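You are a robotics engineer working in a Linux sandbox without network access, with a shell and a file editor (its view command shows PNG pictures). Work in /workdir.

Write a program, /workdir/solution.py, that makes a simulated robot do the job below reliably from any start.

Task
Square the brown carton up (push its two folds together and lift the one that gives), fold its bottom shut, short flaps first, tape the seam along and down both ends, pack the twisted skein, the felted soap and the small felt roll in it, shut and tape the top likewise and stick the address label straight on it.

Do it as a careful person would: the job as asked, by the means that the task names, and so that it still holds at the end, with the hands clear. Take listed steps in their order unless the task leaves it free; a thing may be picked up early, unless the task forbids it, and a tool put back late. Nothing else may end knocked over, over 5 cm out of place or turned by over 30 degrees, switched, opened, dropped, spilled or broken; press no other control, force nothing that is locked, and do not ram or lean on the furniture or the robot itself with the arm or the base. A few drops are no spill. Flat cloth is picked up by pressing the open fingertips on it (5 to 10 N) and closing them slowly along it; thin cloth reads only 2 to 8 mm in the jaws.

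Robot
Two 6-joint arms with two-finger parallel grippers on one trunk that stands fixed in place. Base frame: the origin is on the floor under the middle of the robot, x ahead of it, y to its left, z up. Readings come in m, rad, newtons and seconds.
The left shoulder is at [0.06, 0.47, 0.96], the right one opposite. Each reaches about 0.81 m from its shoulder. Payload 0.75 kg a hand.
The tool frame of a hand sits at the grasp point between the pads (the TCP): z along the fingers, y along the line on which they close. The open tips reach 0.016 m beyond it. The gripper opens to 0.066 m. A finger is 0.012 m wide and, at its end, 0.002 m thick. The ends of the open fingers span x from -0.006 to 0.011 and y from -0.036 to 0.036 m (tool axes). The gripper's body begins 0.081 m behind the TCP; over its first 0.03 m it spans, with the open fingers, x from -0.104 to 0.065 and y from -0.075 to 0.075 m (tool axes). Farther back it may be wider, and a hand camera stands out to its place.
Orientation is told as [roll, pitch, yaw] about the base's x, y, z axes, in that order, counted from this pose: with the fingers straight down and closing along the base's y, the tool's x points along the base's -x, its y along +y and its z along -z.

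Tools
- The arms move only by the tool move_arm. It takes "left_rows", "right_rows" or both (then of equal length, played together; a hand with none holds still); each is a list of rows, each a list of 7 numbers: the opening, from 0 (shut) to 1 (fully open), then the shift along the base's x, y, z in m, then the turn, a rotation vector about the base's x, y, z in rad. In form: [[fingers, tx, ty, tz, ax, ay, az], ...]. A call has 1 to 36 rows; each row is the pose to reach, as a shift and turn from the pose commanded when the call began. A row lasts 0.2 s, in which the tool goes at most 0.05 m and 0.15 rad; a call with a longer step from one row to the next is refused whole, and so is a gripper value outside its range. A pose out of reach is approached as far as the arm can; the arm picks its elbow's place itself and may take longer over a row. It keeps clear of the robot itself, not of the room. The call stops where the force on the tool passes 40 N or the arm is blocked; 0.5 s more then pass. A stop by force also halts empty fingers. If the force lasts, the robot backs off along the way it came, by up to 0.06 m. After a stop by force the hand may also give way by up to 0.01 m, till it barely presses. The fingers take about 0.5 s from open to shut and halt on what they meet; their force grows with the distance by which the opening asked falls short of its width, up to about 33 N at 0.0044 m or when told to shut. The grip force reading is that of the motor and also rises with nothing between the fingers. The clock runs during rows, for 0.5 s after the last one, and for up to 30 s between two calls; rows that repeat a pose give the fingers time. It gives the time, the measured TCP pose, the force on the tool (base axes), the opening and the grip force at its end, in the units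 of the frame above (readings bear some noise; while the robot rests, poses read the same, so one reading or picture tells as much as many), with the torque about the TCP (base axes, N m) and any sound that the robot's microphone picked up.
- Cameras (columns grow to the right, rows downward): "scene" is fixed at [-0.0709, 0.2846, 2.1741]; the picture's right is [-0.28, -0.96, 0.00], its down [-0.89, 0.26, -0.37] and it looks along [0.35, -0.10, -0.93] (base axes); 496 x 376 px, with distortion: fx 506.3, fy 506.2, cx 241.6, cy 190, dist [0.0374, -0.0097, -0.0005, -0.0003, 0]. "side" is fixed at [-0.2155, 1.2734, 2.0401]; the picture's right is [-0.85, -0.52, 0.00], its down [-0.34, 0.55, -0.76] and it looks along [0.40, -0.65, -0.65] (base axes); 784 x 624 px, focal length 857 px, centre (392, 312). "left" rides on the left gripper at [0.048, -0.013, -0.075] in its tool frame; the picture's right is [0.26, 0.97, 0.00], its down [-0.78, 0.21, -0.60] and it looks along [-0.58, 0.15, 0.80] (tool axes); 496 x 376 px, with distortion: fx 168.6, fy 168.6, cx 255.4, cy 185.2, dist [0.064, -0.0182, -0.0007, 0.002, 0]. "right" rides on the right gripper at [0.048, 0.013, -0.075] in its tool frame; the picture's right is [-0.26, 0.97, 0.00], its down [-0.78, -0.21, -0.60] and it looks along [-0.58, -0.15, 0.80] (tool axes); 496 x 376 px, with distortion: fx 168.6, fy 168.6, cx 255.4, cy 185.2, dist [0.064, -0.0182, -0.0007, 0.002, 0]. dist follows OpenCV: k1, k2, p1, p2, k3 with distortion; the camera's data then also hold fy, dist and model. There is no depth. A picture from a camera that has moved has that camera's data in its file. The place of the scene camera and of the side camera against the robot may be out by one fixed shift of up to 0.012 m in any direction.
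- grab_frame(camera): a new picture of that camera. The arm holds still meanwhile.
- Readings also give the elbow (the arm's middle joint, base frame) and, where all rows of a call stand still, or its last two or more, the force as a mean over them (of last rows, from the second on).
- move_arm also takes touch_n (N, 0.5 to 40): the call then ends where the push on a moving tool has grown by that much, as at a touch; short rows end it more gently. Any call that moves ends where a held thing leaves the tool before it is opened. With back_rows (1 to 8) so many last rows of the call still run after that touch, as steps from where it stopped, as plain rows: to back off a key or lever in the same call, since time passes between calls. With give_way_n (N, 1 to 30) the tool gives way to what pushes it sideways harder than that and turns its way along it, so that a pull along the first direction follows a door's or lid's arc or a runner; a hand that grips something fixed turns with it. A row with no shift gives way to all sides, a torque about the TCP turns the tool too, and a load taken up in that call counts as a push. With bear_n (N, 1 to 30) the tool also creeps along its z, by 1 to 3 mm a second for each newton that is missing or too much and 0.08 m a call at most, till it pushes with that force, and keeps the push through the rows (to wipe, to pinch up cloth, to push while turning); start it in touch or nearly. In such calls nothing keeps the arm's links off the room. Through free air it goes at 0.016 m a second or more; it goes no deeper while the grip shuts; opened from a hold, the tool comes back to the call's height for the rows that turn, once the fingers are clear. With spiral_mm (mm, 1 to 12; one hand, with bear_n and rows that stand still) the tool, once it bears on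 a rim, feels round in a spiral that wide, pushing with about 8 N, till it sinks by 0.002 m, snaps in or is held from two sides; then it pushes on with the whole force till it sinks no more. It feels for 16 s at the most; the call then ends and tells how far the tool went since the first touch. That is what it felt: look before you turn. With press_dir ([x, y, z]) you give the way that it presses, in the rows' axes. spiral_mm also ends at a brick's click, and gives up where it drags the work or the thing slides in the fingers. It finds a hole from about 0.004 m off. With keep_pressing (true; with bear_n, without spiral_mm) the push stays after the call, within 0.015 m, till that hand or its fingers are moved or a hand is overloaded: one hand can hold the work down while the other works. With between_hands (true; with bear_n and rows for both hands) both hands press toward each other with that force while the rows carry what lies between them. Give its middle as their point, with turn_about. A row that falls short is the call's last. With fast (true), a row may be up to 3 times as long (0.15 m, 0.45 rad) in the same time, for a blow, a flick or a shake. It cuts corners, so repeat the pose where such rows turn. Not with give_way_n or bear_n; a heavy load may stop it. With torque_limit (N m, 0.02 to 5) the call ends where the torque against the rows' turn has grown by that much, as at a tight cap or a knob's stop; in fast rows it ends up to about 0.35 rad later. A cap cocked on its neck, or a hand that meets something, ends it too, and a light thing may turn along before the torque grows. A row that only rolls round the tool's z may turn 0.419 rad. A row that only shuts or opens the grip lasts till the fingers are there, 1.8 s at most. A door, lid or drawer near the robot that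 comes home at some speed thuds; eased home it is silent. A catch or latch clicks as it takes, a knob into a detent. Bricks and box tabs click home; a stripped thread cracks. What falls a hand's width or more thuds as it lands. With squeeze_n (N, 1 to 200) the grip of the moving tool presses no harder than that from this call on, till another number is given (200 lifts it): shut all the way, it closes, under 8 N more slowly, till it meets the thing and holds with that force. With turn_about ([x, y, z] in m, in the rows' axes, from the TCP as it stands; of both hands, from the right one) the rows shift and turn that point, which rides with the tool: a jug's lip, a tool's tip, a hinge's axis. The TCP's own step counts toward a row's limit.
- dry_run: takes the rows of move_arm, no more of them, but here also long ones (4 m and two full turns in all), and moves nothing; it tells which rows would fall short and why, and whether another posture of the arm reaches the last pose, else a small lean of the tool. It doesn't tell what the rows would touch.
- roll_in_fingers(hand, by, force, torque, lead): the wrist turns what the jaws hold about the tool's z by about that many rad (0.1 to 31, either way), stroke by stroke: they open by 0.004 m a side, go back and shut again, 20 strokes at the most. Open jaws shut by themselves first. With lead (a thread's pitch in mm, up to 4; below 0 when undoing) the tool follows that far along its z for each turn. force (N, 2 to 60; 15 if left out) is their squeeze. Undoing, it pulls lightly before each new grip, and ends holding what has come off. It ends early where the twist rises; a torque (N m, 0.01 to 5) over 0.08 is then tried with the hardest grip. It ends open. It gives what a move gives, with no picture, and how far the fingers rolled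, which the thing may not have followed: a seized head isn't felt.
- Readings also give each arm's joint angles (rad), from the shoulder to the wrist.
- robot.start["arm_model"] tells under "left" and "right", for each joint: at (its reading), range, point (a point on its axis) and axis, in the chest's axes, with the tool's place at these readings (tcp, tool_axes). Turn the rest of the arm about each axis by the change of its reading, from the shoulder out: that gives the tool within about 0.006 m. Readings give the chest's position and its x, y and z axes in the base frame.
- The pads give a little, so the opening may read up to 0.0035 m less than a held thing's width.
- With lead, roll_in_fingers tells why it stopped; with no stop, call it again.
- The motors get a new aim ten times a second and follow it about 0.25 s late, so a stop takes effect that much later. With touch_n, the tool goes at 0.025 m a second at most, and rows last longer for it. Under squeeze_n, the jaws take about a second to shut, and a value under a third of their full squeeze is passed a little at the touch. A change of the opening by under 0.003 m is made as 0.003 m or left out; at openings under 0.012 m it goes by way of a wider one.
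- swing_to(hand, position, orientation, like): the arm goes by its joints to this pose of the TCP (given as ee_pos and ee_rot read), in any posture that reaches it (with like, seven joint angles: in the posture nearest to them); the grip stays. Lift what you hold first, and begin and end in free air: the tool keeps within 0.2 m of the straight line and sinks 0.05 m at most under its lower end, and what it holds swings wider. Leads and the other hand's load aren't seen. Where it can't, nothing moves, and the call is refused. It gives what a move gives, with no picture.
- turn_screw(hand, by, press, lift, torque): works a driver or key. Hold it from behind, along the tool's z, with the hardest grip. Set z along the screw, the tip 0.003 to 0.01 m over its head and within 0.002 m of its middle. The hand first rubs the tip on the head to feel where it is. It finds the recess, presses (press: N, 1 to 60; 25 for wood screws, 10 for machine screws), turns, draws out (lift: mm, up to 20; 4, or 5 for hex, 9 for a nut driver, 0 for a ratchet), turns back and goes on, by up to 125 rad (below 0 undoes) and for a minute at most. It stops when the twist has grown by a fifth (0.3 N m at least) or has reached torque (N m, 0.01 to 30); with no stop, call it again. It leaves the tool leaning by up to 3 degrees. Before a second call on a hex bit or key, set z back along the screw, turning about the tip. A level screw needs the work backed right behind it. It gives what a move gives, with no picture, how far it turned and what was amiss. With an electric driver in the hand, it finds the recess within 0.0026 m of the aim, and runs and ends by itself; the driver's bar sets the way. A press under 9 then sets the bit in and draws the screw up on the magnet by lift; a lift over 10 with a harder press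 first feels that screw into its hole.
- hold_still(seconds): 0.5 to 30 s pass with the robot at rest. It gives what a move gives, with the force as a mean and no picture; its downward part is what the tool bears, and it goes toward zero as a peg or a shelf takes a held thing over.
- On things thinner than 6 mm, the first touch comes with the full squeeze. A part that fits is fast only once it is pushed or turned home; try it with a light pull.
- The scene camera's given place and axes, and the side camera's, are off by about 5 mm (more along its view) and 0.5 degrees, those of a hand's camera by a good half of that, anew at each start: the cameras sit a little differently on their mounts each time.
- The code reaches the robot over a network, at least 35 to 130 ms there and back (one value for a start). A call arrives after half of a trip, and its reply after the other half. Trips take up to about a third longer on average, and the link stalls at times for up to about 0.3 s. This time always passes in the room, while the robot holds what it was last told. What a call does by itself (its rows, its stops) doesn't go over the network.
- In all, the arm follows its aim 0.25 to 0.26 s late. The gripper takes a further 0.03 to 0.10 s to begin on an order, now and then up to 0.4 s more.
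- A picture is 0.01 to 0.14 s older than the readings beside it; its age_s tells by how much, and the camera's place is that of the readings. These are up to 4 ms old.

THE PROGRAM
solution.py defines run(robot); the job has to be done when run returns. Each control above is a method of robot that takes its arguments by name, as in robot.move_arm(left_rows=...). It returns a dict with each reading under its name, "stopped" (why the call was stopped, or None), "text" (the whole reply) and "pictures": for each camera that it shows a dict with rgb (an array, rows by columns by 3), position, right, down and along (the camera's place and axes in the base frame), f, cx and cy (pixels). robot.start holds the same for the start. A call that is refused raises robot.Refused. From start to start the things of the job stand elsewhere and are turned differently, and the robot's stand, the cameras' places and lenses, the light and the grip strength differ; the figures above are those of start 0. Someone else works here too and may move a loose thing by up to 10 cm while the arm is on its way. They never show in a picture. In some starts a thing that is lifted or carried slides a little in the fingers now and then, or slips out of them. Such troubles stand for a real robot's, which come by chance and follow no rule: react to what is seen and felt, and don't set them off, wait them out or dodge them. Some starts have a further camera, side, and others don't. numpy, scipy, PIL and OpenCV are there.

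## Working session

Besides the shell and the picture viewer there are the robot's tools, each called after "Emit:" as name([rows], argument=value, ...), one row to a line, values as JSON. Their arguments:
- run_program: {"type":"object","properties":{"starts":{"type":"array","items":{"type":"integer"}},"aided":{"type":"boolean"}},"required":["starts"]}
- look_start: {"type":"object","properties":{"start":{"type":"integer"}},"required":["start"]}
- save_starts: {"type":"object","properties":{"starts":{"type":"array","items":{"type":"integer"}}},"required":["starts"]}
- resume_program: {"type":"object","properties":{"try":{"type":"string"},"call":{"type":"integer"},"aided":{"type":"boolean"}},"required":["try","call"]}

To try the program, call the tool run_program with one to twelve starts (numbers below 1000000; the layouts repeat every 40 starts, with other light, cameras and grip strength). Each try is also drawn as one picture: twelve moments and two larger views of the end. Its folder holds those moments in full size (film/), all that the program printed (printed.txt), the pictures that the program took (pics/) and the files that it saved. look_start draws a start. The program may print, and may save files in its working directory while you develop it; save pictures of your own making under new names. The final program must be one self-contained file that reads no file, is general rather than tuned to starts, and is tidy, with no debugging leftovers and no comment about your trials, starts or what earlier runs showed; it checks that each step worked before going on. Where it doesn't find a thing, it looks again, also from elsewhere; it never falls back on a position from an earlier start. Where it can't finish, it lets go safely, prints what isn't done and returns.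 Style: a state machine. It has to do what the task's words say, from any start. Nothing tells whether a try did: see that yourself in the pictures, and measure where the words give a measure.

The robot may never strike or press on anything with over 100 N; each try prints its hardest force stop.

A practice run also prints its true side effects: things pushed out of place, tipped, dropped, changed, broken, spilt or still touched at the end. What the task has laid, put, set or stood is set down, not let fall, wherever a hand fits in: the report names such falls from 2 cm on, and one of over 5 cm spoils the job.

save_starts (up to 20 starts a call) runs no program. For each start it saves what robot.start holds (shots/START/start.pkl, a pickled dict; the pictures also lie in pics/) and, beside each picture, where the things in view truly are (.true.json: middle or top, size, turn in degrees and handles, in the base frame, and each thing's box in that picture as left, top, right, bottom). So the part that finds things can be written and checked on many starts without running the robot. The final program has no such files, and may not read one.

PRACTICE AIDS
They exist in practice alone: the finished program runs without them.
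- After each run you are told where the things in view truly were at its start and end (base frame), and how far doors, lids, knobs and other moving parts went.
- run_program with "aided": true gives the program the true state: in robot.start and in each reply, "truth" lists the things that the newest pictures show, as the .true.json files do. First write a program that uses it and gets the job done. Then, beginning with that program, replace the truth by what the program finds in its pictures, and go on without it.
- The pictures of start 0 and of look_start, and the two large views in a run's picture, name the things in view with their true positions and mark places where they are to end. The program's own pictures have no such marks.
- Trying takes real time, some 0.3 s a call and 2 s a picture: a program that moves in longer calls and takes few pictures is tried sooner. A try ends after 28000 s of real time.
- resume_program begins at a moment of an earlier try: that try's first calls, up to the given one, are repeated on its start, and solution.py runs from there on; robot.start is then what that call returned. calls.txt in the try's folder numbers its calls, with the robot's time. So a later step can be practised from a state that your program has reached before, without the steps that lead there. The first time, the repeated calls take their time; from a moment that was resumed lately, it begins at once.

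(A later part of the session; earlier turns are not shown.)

```bash
cd /workdir && cat dev/src/b_eyes.py
```

```text
# ---------------------------------------------------------------- pictures

CARD = vec(170, 136, 99)
# Lowest and highest hue, saturation and brightness, once the carton has been made to look like CARD.
COLOURS = {"purple": ((240, 0.22, 30), (325, 1, 300)), "pink": ((335, 0.3, 120), (376, 1, 400)),
           "green": ((80, 0.28, 45), (140, 1, 300)), "teal": ((152, 0.34, 55), (200, 1, 300)),
           "white": ((0, 0, 150), (360, 0.17, 600)), "card": ((18, 0.25, 25), (46, 0.85, 260))}
# Parts of things: colour, height, middle, half sizes, corner radius, and half the width of a paper band round it.
PARTS = {"skein": [("purple", 0.018, (0, 0), (0.075, 0.018), 0.016, 0.018)],
         "roll": [("green", 0.019, (0, 0), (0.065, 0.019), 0.004, 0.018)],
         "soap": [("pink", 0.016, (0, 0), (0.041, 0.027), 0.018, 0.012)],
         "gun": [("teal", 0.054, (0.04, 0.0085), (0.037, 0.037), 0.037, 0), ("teal", 0.029, (-0.093, -0.018), (0.06, 0.012), 0.004, 0)],
         "label": [("white", 0.075, (0, 0), (0.057, 0.038), 0, 0)]}


class View:
    """One picture, with the place of its camera."""

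    def __init__(self, picture, camera, arm=None, gain=1.0):
        self.rgb, self.camera, self.arm, self.gain = np.ascontiguousarray(picture["rgb"]), camera, arm, gain
        self.given = np.array(picture["position"], float), np.column_stack([picture[k] for k in ("right", "down", "along")])
        self.K = np.array([[picture["f"], 0, picture["cx"]], [0, picture.get("fy", picture["f"]), picture["cy"]], [0, 0, 1]])
        self.dist = np.array(picture.get("dist", np.zeros(5)), float)
        if arm:
            self.raw, self.model = arm.raw, arm.fk(arm.raw[2])[:2]
        smooth = cv2.GaussianBlur(self.rgb.astype(np.float32), (0, 0), 0.8)
        self.log = np.log(smooth + 10)
        bright, dull = smooth.max(axis=2), smooth.min(axis=2)
        grey = ((bright < 115) & (bright - dull < 0.18 * bright + 5)).astype(np.uint8)
        self.robot = cv2.dilate(cv2.morphologyEx(grey, cv2.MORPH_OPEN, np.ones((4, 4))), np.ones((5, 5)))
        self.position, self.axes = self.given
        self.responses = {}

    def place(self, mount):
        """Correct the camera's place for its mount (turn, shift) and for the offsets of the arm that bears it."""
        position, axes = self.given
        position, axes = position + axes @ mount[3:], axes @ turn(mount[:3])
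        if self.arm:
            (p, _, q), (p0, R0) = self.raw, self.model
            p1, R1 = self.arm.pose(q + self.arm.offset)
            position, axes = p + p1 - p0 + R1 @ R0.T @ (position - p), R1 @ R0.T @ axes
        self.position, self.axes = position, axes
        return self

    def project(self, points):
        local = (points - self.position) @ self.axes
        depth = np.maximum(local[..., 2], 1e-6)
        x, y = local[..., 0] / depth, local[..., 1] / depth
        k1, k2, p1, p2, k3 = self.dist
        r2 = np.minimum(x * x + y * y, 4.0)
        scale = 1 + r2 * (k1 + r2 * (k2 + r2 * k3))
        u = (x * scale + 2 * p1 * x * y + p2 * (r2 + 2 * x * x)) * self.K[0, 0] + self.K[0, 2]
        v = (y * scale + 2 * p2 * x * y + p1 * (r2 + 2 * y * y)) * self.K[1, 1] + self.K[1, 2]
        return np.where((r2 < 4.0)[..., None], np.stack([u, v], axis=-1), -1e3)

    def bearings(self, pixels):
        """Directions in the camera's own axes."""
        flat = cv2.undistortPoints(np.asarray(pixels, float).reshape(-1, 1, 2), self.K, self.dist)[:, 0]
        return units(np.column_stack([flat, np.ones(len(flat))]))

    def on_plane(self, pixels, z):
        rays = self.bearings(pixels) @ self.axes.T
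        return self.position + rays * ((z - self.position[2]) / np.minimum(rays[:, 2:], -1e-3))

    @staticmethod
    def at(image, pixels, outside=0):
        column, row = np.rint(pixels[..., 0]).astype(int), np.rint(pixels[..., 1]).astype(int)
        inside = (column > 1) & (row > 1) & (column < image.shape[1] - 2) & (row < image.shape[0] - 2)
        values = image[row * inside, column * inside]
        values[~inside] = outside
        return values

    def clear(self, pixels):
        return self.at(self.robot, pixels, 1) == 0

    def mask(self, colour):
        """Which pixels have this colour; dark print counts as part of white paper."""
        hsv = cv2.cvtColor((cv2.GaussianBlur(self.rgb, (0, 0), 0.6) * self.gain).astype(np.float32), cv2.COLOR_RGB2HSV)
        low, high = COLOURS[colour]
        hsv[..., 0] = (hsv[..., 0] - low[0]) % 360 + low[0]
        mask = ((hsv >= low) & (hsv <= high)).all(axis=2).astype(np.uint8)
        if colour == "white":
            cv2.drawContours(mask, cv2.findContours(mask, cv2.RETR_EXTERNAL, cv2.CHAIN_APPROX_SIMPLE)[0], -1, 1, -1)
        return mask

    def shows(self, colour, points):
        """1 where points have this colour, -1 where they have another, 0 where they can't be seen."""
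        pixels = self.project(points)
        return np.where(self.at(self.mask(colour), pixels) > 0, 1.0, -1.0 * self.clear(pixels))

    def sees(self, points, panels):
        """Which points no panel (corner and two sides) hides."""
        seen = np.ones(len(points), bool)
        away = np.linalg.norm(points - self.position, axis=1)
        for corner, a, b in panels:
            inverse = np.linalg.inv(np.column_stack([a, b, np.cross(a, b)]))
            eye, ray = inverse @ (self.position - corner), (points - self.position) @ inverse.T
            k = -eye[2] / np.where(np.abs(ray[:, 2]) < 1e-9, 1e-9, ray[:, 2])
            hit = eye[:2] + k[:, None] * ray[:, :2]
            seen &= ~((k > 0) & ((1 - k) * away > 0.008) & (np.abs(hit - 0.5) < 0.51).all(axis=1))
        return seen

    def across(self, points, tangents):
        """Pixels of points on edges, and the directions across these edges."""
        pixels = self.project(points)
        along = units(self.project(points + 0.001 * tangents) - pixels)
        return pixels, along[..., ::-1] * [1, -1]

    def edges(self, shape, window):
        """For the shape's points that show an edge within the window: their numbers and the planes that hold the edges."""
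        points, tangents, panels = shape
        pixels, normals = self.across(points, tangents)
        which = np.flatnonzero(self.clear(pixels) & self.sees(points, panels))
        if not len(which):
            return which, np.zeros((0, 3)), 0
        pixels, normals = pixels[which], normals[which]
        width = np.clip(window * self.K[0, 0] / np.linalg.norm(points[which] - self.position, axis=1), 1.2, 9.0)[:, None]
        steps = np.arange(-16, 16.1, 0.5)
        line = (pixels[:, None] + steps[:, None] * normals[:, None]).astype(np.float32)
        profile = cv2.remap(self.log, line[..., 0], line[..., 1], cv2.INTER_LINEAR, borderMode=cv2.BORDER_REPLICATE)
        slope = np.linalg.norm(np.gradient(profile, axis=1), axis=2) * self.clear(line)
        weight = np.minimum(slope, 0.12) * np.exp(-0.5 * (steps / width) ** 2)
        found = weight.max(axis=1) > 0.018
        off = (weight ** 4 @ steps) / ((weight ** 4).sum(axis=1) + 1e-20)
        spot, along = pixels + off[:, None] * normals, normals[:, ::-1] * [1, -1]
        return which[found], units(np.cross(self.bearings(spot), self.bearings(spot + along)))[found], len(which)

    def gaps(self, points, planes):
        """How far points lie off the planes of their edges, in units of the expected error."""
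        local = (points - self.position) @ self.axes
        return (local * planes).sum(axis=1) / (0.0008 + 0.3 * np.linalg.norm(local, axis=1) / self.K[0, 0])

    def response(self, spread):
        """For six directions, how much of an edge lies within so many pixels, over what is usual around."""
        if spread in self.responses:
            return self.responses[spread]
        gx, gy = (cv2.Sobel(self.log, -1, *order, scale=0.125) for order in ((1, 0), (0, 1)))
        slopes = [np.linalg.norm(gx * cos(a) + gy * sin(a), axis=2) for a in range(0, 180, 30)]
        size = 2 * int(spread) + 1
        maps = []
        for k, slope in enumerate(slopes):
            edge = np.clip((slope - slopes[k - 3] - 0.008) / 0.05, 0, 1) * (self.robot == 0)
            edge = cv2.GaussianBlur(cv2.dilate(edge.astype(np.float32), np.ones((size, size))), (0, 0), 0.5 + 0.5 * spread)
            maps.append((edge - cv2.blur(edge, (8 * size + 9,) * 2)) * (self.robot == 0))
        return self.responses.setdefault(spread, np.stack(maps, axis=-1))

    def match(self, response, points, tangents):
        """The response at points on edges."""
        pixels, normals = self.across(points, tangents)
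        bins = np.rint(np.arctan2(normals[..., 1], normals[..., 0]) / math.radians(30)).astype(int) % 6
        return np.take_along_axis(self.at(response, pixels), bins[..., None], axis=-1)[..., 0]


def soften(residuals, scale):
    """Residuals whose squares grow only slowly beyond the scale, so that strays count little."""
    return scale * np.sign(residuals) * np.sqrt(np.log1p((residuals / scale) ** 2))


def outline(lines, panels=()):
    """A shape: points along lines (start, end, number of points), their directions, and the panels that may hide them."""
    points = [a + np.outer((np.arange(n) + 0.5) / n, b - a) for a, b, n in lines]
    return np.vstack(points), np.vstack([np.tile(unit(b - a), (n, 1)) for a, b, n in lines]), list(panels)


def moved(shape, t, R):
    points, tangents, panels = shape
    return points @ R.T + t, tangents @ R.T, [(R @ c + t, R @ a, R @ b) for c, a, b in panels]


def placed(shape, x, y, yaw):
    return moved(shape, vec(x, y, TABLE), rot(Z, yaw))


def search(shape, views, guess, span, turn_span, step):
    """The places (x, y, yaw) on the table around a guess where a shape meets most edges, the best first."""
    offsets = np.arange(-span, span + 1e-6, step)
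    shifts = np.array([(dx, dy, 0) for dx in offsets for dy in offsets])
    yaws = guess[2] + np.arange(-turn_span, turn_span + 1e-6, 400 * step)
    scores = np.zeros((len(yaws), len(shifts)))
    for view in views:
        response = view.response(min(4, int(0.6 * step * view.K[0, 0] / norm(view.position - level(guess)))))
        for k, yaw in enumerate(yaws):
            points, tangents, panels = placed(shape, *guess[:2], yaw)
            seen = np.flatnonzero(view.sees(points, panels))[::2]
            scores[k] += view.match(response, points[seen] + shifts[:, None], tangents[seen]).sum(axis=1)
    peaks = []
    for flat in np.argsort(-scores, axis=None)[:300]:
        k, i = divmod(flat, len(shifts))
        peak = vec(guess[0] + shifts[i, 0], guess[1] + shifts[i, 1], yaws[k])
        if all(norm((peak - other) * vec(1, 1, 0.002)) > 2.5 * step for other in peaks):
            peaks.append(peak)
    return peaks[:3]


def refine(shape_of, start, spread, views, windows=(0.007, 0.004, 0.003, 0.002), play=0.0):
    """Fit the numbers of a shape to the edges in the views, whose cameras may be out of place by some play.

    Also gives the share of its visible points that lie on an edge.
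    """
    y, share = np.zeros(len(start) + 3 * len(views) * bool(play)), 0.0

    def split(y):
        shifts = play * y[len(start):].reshape(-1, 3) if play else np.zeros((len(views), 3))
        return start + y[:len(start)] * spread, shifts

    def gaps(y):
        numbers, shifts = split(y)
        points = shape_of(numbers)[0]
        return np.concatenate([view.gaps(points[which] + shift, planes) for view, shift, (which, planes, _) in zip(views, shifts, found)])

    for window in windows:
        shape = shape_of(split(y)[0])
        found = [view.edges(moved(shape, shift, np.eye(3)), window) for view, shift in zip(views, split(y)[1])]
        y = least_squares(lambda y: np.r_[soften(gaps(y), 1.5), 2 * y], y, max_nfev=5).x
        share = (np.abs(gaps(y)) < 1.5).sum() / (sum(f[2] for f in found) + 20)
    return split(y)[0], share


def stencil(part, yaw, cell, size):
    """Weights on a grid: 1 on the turned part, -1 in a margin round it."""
    _, _, middle, half, radius, band = part
    steps = cell * np.arange(-size, size + 1)
    local = np.abs(np.stack(np.meshgrid(steps, steps, indexing="ij"), axis=-1) @ rot(Z, yaw)[:2, :2] - middle)
    out = local - half + radius
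    gap = np.linalg.norm(np.maximum(out, 0), axis=2) + np.minimum(out.max(axis=2), 0) - radius
    weight = np.interp(gap, [-0.004, 0.004, 0.009, 0.013], [1, -1, -1, 0])
    return (weight * (local[..., 0] >= band)).astype(np.float32)


def spot(name, views, guess, span, base=TABLE):
    """The place (x, y, yaw) of a thing within a span of a guess, by its colours; and how well it shows."""
    parts = PARTS[name]
    radius = max(norm(np.abs(part[2]) + part[3]) for part in parts) + 0.013
    place, yaws = vec(*guess[:2], 0), np.arange(-90, 90, 7.5)
    for cell, span in ((0.005, span), (0.002, 0.016)):
        size, reach = round(radius / cell), round(span / cell)
        steps = cell * np.arange(-size - reach, size + reach + 1)
        grid = np.stack(np.meshgrid(place[0] + steps, place[1] + steps, [base], indexing="ij"), axis=-1)[:, :, 0]
        scores, whole = 0.0, 0.0
        for part in parts:
            shown = np.array([view.shows(part[0], grid + part[1] * Z) for view in views])
            seen = np.abs(shown).sum(axis=0)
            evidence = ((shown.sum(axis=0) + seen) / (2 * seen + 1e-6) - 0.3 * (seen > 0)).astype(np.float32)
            stencils = [stencil(part, place[2] + yaw, cell, size) for yaw in yaws]
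            scores = scores + np.array([cv2.matchTemplate(evidence, s, cv2.TM_CCORR) for s in stencils])
            whole += (stencils[0] * ((stencils[0] > 0) - 0.3)).sum()
        weight = np.maximum(0.0, scores - scores.max() + (1e-6 if cell > 0.002 else 0.04) * whole)
        shifts = steps[size:-size]
        place += [np.sum(weight * axis) / weight.sum() for axis in (shifts[:, None], shifts, yaws[:, None, None])]
        yaws = np.arange(-15, 15.1, 1.5)
    return place, scores.max() / whole


def flat_carton():
    """The flat carton about the middle of its lower long wall; x runs from its left fold to its right fold."""
    lines = [(vec(-0.105, -0.05, 0.004), vec(-0.105, 0.05, 0.004), 8), (vec(0.245, -0.05, 0.008), vec(0.245, 0.05, 0.008), 8)]
    for k in (1, -1):
        for (x0, y0), (x1, y1), z, n in (((-0.1, 0.1215), (0.03, 0.1215), 0.002, 10), ((0.04, 0.1215), (0.24, 0.1215), 0.011, 16),
                                         ((-0.1015, 0.055), (-0.1015, 0.115), 0.004, 6), ((0.035, 0.055), (0.035, 0.115), 0.01, 6),
                                         ((0.2415, 0.055), (0.2415, 0.115), 0.008, 6)):
            lines.append((vec(x0, k * y0, z), vec(x1, k * y1, z), n))
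    return outline(lines)


def find_flat(views, guess, span, turn_span):
    """The place of the flat carton, and how well it shows."""
    flat = flat_carton()
    best = sorted(views, key=lambda v: -v.clear(v.project(placed(flat, *guess)[0])).sum())[:5]
    return max((refine(lambda x: placed(flat, *x), peak, (0.02, 0.02, 5), views)
                for peak in search(flat, best, guess, span, turn_span, 0.012)), key=lambda fit: fit[1])


FAR, LEFT, NEAR, RIGHT = range(4)
FLAPS = LEFT, RIGHT, FAR, NEAR


class Carton:
    """The squared carton. Its numbers: x, y, heading of the far end, shear, and the angles of the upper flaps."""

    # How it is turned from standing, how high the middle of its walls lies and how far it reaches below that.
    POSES = {"lying": (rot(X, 90), 0.074, 0.1205), "bottom up": (np.eye(3), 0.1215, 0.1205),
             "on end": (rot(Y, -90), 0.109, 0.052), "upright": (np.eye(3), 0.052, 0.052)}

    def __init__(self, pose, x, y, yaw, shear=0.0):
        self.pose, self.numbers = pose, vec(x, y, yaw, shear, 0, 0, 0, 0)
        self.attitude, self.lift, self.foot = self.POSES[pose]

    @property
    def middle(self):
        return level(self.numbers, TABLE + self.lift)

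    @property
    def top(self):
        return self.middle + 0.053 * Z

    @property
    def yaw(self):
        return self.numbers[2]

    @property
    def flaps(self):
        return self.numbers[4:]

    @staticmethod
    def creases(shear):
        """For each flap: the middle of its crease, half the crease's run, and the direction into the carton."""
        end, across = (LONG / 2 + 0.002) * X, (SHORT / 2 + 0.002) * heading(90 + shear)
        return [(k * middle + (HIGH / 2 - lower) * Z, k * run, k * inward) for k in (1, -1)
                for middle, run, inward, lower in ((end, across, -heading(shear), 0.004), (across, end, -Y, 0.0))]

    def crease(self, flap):
        """The middle of a crease, its direction, the direction into the carton and that of the flap when it stands."""
        axes, (middle, run, inward) = rot(Z, self.yaw) @ self.attitude, self.creases(self.numbers[3])[flap]
        return self.middle + axes @ middle, axes @ unit(run), axes @ inward, axes @ Z

    def on_flap(self, flap, angle, radius, off=0.0):
        """A point so far from the crease and so far off the outer face."""
        middle, _, inward, up = self.crease(flap)
        return middle + (radius * sin(angle) - off * cos(angle)) * inward + (radius * cos(angle) + off * sin(angle)) * up

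    def pinched(self, flap, angle, along, tilt, roll, radius=0.05):
        """The pose of a hand with a flap between its fingers; they lean by tilt in its plane."""
        _, run, inward, up = self.crease(flap)
        axes = np.column_stack([run, np.cross(up, run), up]) @ lean(0, tilt, roll)
        return self.on_flap(flap, angle, radius) + along * run, rot(np.cross(up, inward), angle) @ axes

    def shape(self, numbers, flaps=FLAPS, walls=True):
        """The edges of these flaps and of the walls."""
        lines, panels, creases = [], [], self.creases(numbers[3])
        for flap, (middle, run, inward) in enumerate(creases):
            angle, n = numbers[4 + flap], round(norm(run) / 0.008)
            out, half, foot = FLAP * (sin(angle) * inward + cos(angle) * Z), run - BOARD * unit(run), level(middle, -self.foot)
            panels += [(middle - half, 2 * half, out), (foot - run, 2 * run, middle - foot)]
            if flap in flaps:
                lines += [(middle + out - half, middle + out + half, n)]
                lines += [(middle + k * half + 0.15 * out, middle + k * half + out, 5) for k in (1, -1)]
            if walls:
                corner = foot + run * (-1) ** flap - 0.0012 * (inward + creases[(flap + 1) % 4][2])
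                lines += [(foot - run - 0.0017 * inward, foot + run - 0.0017 * inward, n), (middle - half, middle + half, n // 2 + 2),
                          (corner, level(corner, HIGH / 2), round((self.foot + HIGH / 2) / 0.013))]
        lift = self.lift * (cos(numbers[3]) if self.pose == "lying" else 1.0)
        return placed(moved(outline(lines, panels), lift * Z, self.attitude), *numbers[:3])

    def looks(self, numbers):
        """What gives its shape near these numbers: shut, it shows no flaps, for tape may hide the seam."""
        return functools.partial(self.shape, flaps=FLAPS if min(numbers[5], numbers[7]) < 75 else ())

    def blocks(self):
        return [(c + (a + b) / 2, np.column_stack([unit(a), unit(b), unit(np.cross(a, b))]), vec(norm(a), norm(b), BOARD) / 2)
                for c, a, b in self.shape(self.numbers)[2]]

    def flap_angle(self, numbers, flap, views):
        """The angle at which a flap meets most of the edges that the rest of the carton does not account for."""
        points, tangents, panels = self.shape(numbers, set(FLAPS) - {flap})
        angles = np.arange(-90, 91, 4.0) if flap % 2 else np.arange(-28, 121, 4.0)
        shapes = [self.shape(np.where(np.arange(8) == 4 + flap, angle, numbers), [flap], False) for angle in angles]
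        scores = np.zeros(len(angles))
        for view in views:
            away = norm(view.position - self.crease(flap)[0])
            spread, weight = int(np.clip(0.0035 * view.K[0, 0] / away, 1, 4)), np.interp(away, [0.12, 0.22, 1], [0.15, 1, 2])
            dashes = view.project(points[:, None] + tangents[:, None] * vec([-0.012], [0.012]))[view.sees(points, panels)]
            fresh = cv2.polylines(1 - view.robot, np.rint(dashes[dashes.min(axis=(1, 2)) > -900]).astype(np.int32), False, 0, 2 * spread + 2)
            foreign = (1 - view.robot) * (1 - view.mask("card"))
            for k, (edge, along, hiding) in enumerate(shapes):
                gain = (view.match(view.response(spread), edge, along) - 0.25) * view.at(fresh, view.project(edge)) * view.sees(edge, hiding)
                face = (edge + edge.mean(axis=0)) / 2
                loss = view.at(foreign, view.project(face))[view.sees(face, hiding)].sum()
                scores[k] += weight * (gain[:-10].sum() + gain[-10:].sum() / 2 - 0.25 * loss)
        if flap % 2 and numbers[8 - flap] > 75:
            scores[-1] = max(0.0, scores[-1])
        return angles[np.argmax(scores - np.minimum(0.04 * np.abs(angles - numbers[4 + flap]), 1.5))]

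    def fit(self, views, span, flaps=()):
        """Its numbers within a span of its place, with the angles of these flaps sought anew; and how well they show."""
        fits, body = [], moved(self.looks(self.numbers)(np.r_[0, 0, 0, self.numbers[3:]]), -TABLE * Z, np.eye(3))
        for peak in search(body, views, self.numbers[:3], span, 8 + 220 * span, 0.006 if span < 0.05 else 0.012) if span else [self.numbers[:3]]:
            numbers = refine(self.looks(self.numbers), np.r_[peak, self.numbers[3:]], (0.02, 0.02, 8, 15) + (1,) * 4, views, (0.012, 0.008))[0]
            if flaps and (Carton(self.pose, *numbers[:3]).tape_shown(views)[:7] > 0.3).sum() >= 4:
                numbers[4:] = 90
            else:
                for flap in flaps:
                    numbers[4 + flap] = self.flap_angle(numbers, flap, views)
            fits.append(refine(self.looks(numbers), numbers, (0.02, 0.02, 8, 10) + (8,) * 4, views, (0.008, 0.005, 0.003, 0.002), 0.0025))
        return max(fits, key=lambda fit: fit[1])

    def tape_shown(self, views):
        """Along the seam, then on the end walls: how much more orange the middle is than the card beside it."""
        end, axes = LONG / 2 + 0.004, rot(Z, self.yaw)
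        spots = [(vec(x, 0, 0), Z) for x in np.linspace(-0.09, 0.09, 7)] + [(vec(k * end, 0, -z), k * X) for k in (1, -1) for z in (0.016, 0.03)]

        def contrast(view, point, normal):
            pixels = view.project(self.top + (point + np.outer((-0.008, 0, 0.008, -0.055, -0.045, 0.045, 0.055), Y)) @ axes.T)
            clear, orange = view.clear(pixels), view.at(view.log, pixels) @ vec(1, 0, -1)
            if unit(view.position - self.top - axes @ point) @ axes @ normal < (0.15 if view.arm else 0.35) or not (clear[1] and clear[3:].any()):
                return -math.inf
            return np.median(orange[:3]) - np.median(orange[3:][clear[3:]])

        return np.array([max(contrast(view, *place) for view in views) for place in spots])


def find_carton(cartons, views, flaps, widest):
    """Of the poses that the carton may be in, the one that shows best: its numbers, how well they show, and that pose."""
    fits = []
    for span in (0.0, 0.03, widest):
        fits = [max(fits + [(*carton.fit(views, span, flaps), carton) for carton in cartons], key=lambda fit: fit[1])]
        if fits[0][1] > 0.8:
            break
    return fits[0]


HANDLE, ROLLER, HUB = vec(-0.05, -0.018, 0), vec(0.1415, -0.0505, 0), vec(0.04, 0.0085, 0)


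def gun_seat(tilt, roll=0.0, yaw=0.0, *slid):
    """The tape gun's origin and axes in the frame of the tool that holds it."""
    axes = lean(0, tilt, 180).T @ turn(np.radians([roll, 0, yaw]))
    return -axes @ (HANDLE + (slid or NONE)), axes


def find_held_gun(view, p, R):
    """The tape gun's seat in the tool at p, R, and how well it shows."""
    lines = [(HUB + 0.024 * Z + r * heading(a - 4), HUB + 0.024 * Z + r * heading(a + 4), 1) for r in (0.037, 0.054) for a in range(0, 360, 8)]
    lines += [(vec(-0.11, v, 0.013), vec(-0.021, v, 0.013), 14) for v in (-0.0285, -0.0075)]
    shape = outline(lines + [(vec(-0.017, -0.025, 0.013), vec(-0.017, -0.011, 0.013), 6)])
    view.robot[:] = 0
    x, share = max((refine(lambda x: moved(moved(shape, *gun_seat(*x)), p, R), (tilt, 0, 0, 0, 0, 0), (8, 3, 3, 0.01, 0.003, 0.005),
                           [view], (0.01, 0.006, 0.004, 0.002, 0.0015)) for tilt in range(15, 56, 10)), key=lambda fit: fit[1])
    return gun_seat(*x), share


def matches(views):
    """Pairs of bearings to the same features: numbers of the two views and the bearing in each."""
    sift, matcher, features, rows = cv2.SIFT_create(nfeatures=1200, contrastThreshold=0.02), cv2.BFMatcher(), [], []
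    for view in views:
        grey = cv2.resize(cv2.cvtColor(view.rgb, cv2.COLOR_RGB2GRAY), None, fx=2, fy=2, interpolation=cv2.INTER_CUBIC)
        spots, codes = sift.detectAndCompute(grey, cv2.resize(1 - view.robot, None, fx=2, fy=2))
        features.append((view.bearings(np.array([s.pt for s in spots]) / 2 - 0.25), codes) if len(spots) > 10 else None)
    for i, j in itertools.combinations(range(len(views)), 2):
        if features[i] is None or features[j] is None:
            continue
        pairs = [a for a, b in matcher.knnMatch(features[i][1], features[j][1], k=2) if a.distance < 0.7 * b.distance]
        a, b = features[i][0][[m.queryIdx for m in pairs]], features[j][0][[m.trainIdx for m in pairs]]
        good = np.abs(np.cross(a @ views[i].axes.T, b @ views[j].axes.T) @ unit(views[j].position - views[i].position)) < 0.12
        if good.sum() >= 8:
            rows += [(i, j, *x, *y) for x, y in zip(a[good], b[good])][::1 + good.sum() // 50]
    return np.array(rows)


class Eyes:
    """Takes pictures and works out where the cameras and the hands truly are."""

    def __init__(self, hands):
        self.hands = hands
        self.mounts = {camera: np.zeros(6) for camera in ("left", "right", "scene")}
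        self.gains = dict.fromkeys(self.mounts, 1.0)

    def look(self, arm=None):
        camera = arm.name if arm else "scene"
        picture = self.hands.robot.grab_frame(camera=camera)["pictures"][camera]
        return View(picture, camera, arm, self.gains[camera]).place(self.mounts[camera])

    def look_all(self):
        return [self.look(self.hands.L), self.look(self.hands.R), self.look()]

    def calibrate(self, views):
        """Fit joint offsets, camera mounts and the flat carton's place to features and edges; gives that place."""
        arms, pairs, flat = (self.hands.L, self.hands.R), matches(views), flat_carton()
        first, second = pairs[:, 0].astype(int), pairs[:, 1].astype(int)
        per_arm = [0.02] * 3 + [0.07] * 3 + [0.004] * 3 + [0.005] * 3 + [0.003] * 3
        spread = np.array(per_arm * 2 + [0.01] * 3 + [0.012] * 3 + [0.05, 0.05, 10])
        base = np.zeros(len(spread))

        def apply(y):
            x = base + y * spread
            for arm, part in zip(arms, (x[:15], x[15:30])):
                arm.offset, arm.shift, self.mounts[arm.name] = part[:6], part[6:9], part[9:]
            self.mounts["scene"] = x[30:36]
            for view in views:
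                view.place(self.mounts[view.camera])
            return x[36:]

        def residuals(y, scale, found=None):
            points = placed(flat, *apply(y))[0]
            places, axes = np.array([v.position for v in views]), np.array([v.axes for v in views])
            a, b = np.einsum("nij,nj->ni", axes[first], pairs[:, 2:5]), np.einsum("nij,nj->ni", axes[second], pairs[:, 5:])
            na, nb = np.cross(places[second] - places[first], a), np.cross(places[second] - places[first], b)
            parts = [soften((na * b).sum(axis=1) / np.sqrt((na ** 2 + nb ** 2).sum(axis=1)) / 0.003, scale), 2 * y]
            if found:
                gaps = [v.gaps(points[which], planes) for v, (which, planes, _) in zip(views, found)]
                return np.concatenate(parts + [soften(np.concatenate(gaps), scale)])
            drift = [np.mean([v.position - v.given[0] for v in views if v.arm is arm], axis=0) / 0.002 for arm in arms]
            return np.concatenate(parts + drift)

        y = np.zeros(len(spread))
        for scale in (10, 3, 1.5):
            y = least_squares(residuals, y, args=(scale,), max_nfev=8).x
        apply(y)
        base[36:], share = find_flat(views, (0.44, 0.12, -90), 0.24, 48)
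        for window in (0.01, 0.006, 0.003, 0.002):
            shape = placed(flat, *apply(y))
            found = [view.edges(shape, window * (1.5 if view.arm is None else 1)) for view in views]
            y = least_squares(residuals, y, args=(1.5, found), max_nfev=5).x
        place = apply(y)
        for arm in arms:
            arm.correct()
            arm.adopt()
        self.balance(views, place)
        return place, share

    def balance(self, views, place):
        """Even out each camera's brightness and colour cast on the flat carton."""
        face = outline([(vec(-0.1, y, 0.008), vec(0.24, y, 0.008), 16) for y in (-0.09, -0.03, 0.03, 0.09)])
        points, seen = placed(face, *place)[0], {camera: [np.zeros((0, 3))] for camera in self.gains}
        for view in views:
            pixels = view.project(points)
            seen[view.camera].append(view.at(view.rgb, pixels)[view.clear(pixels)])
        for camera, colours in seen.items():
            if sum(map(len, colours)) > 10:
                self.gains[camera] = CARD / np.median(np.vstack(colours), axis=0)
        for view in views:
            view.gain = self.gains[view.camera]


def table_front(views):
    """The x of the table's front edge."""
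    xs = np.arange(0.16, 0.45, 0.003)
    points = np.array([[(x, y, TABLE) for y in np.arange(-0.4, 0.5, 0.015)] for x in xs])
    return xs[np.argmax(sum(view.match(view.response(1), points, Y).sum(axis=1) for view in views))]
```

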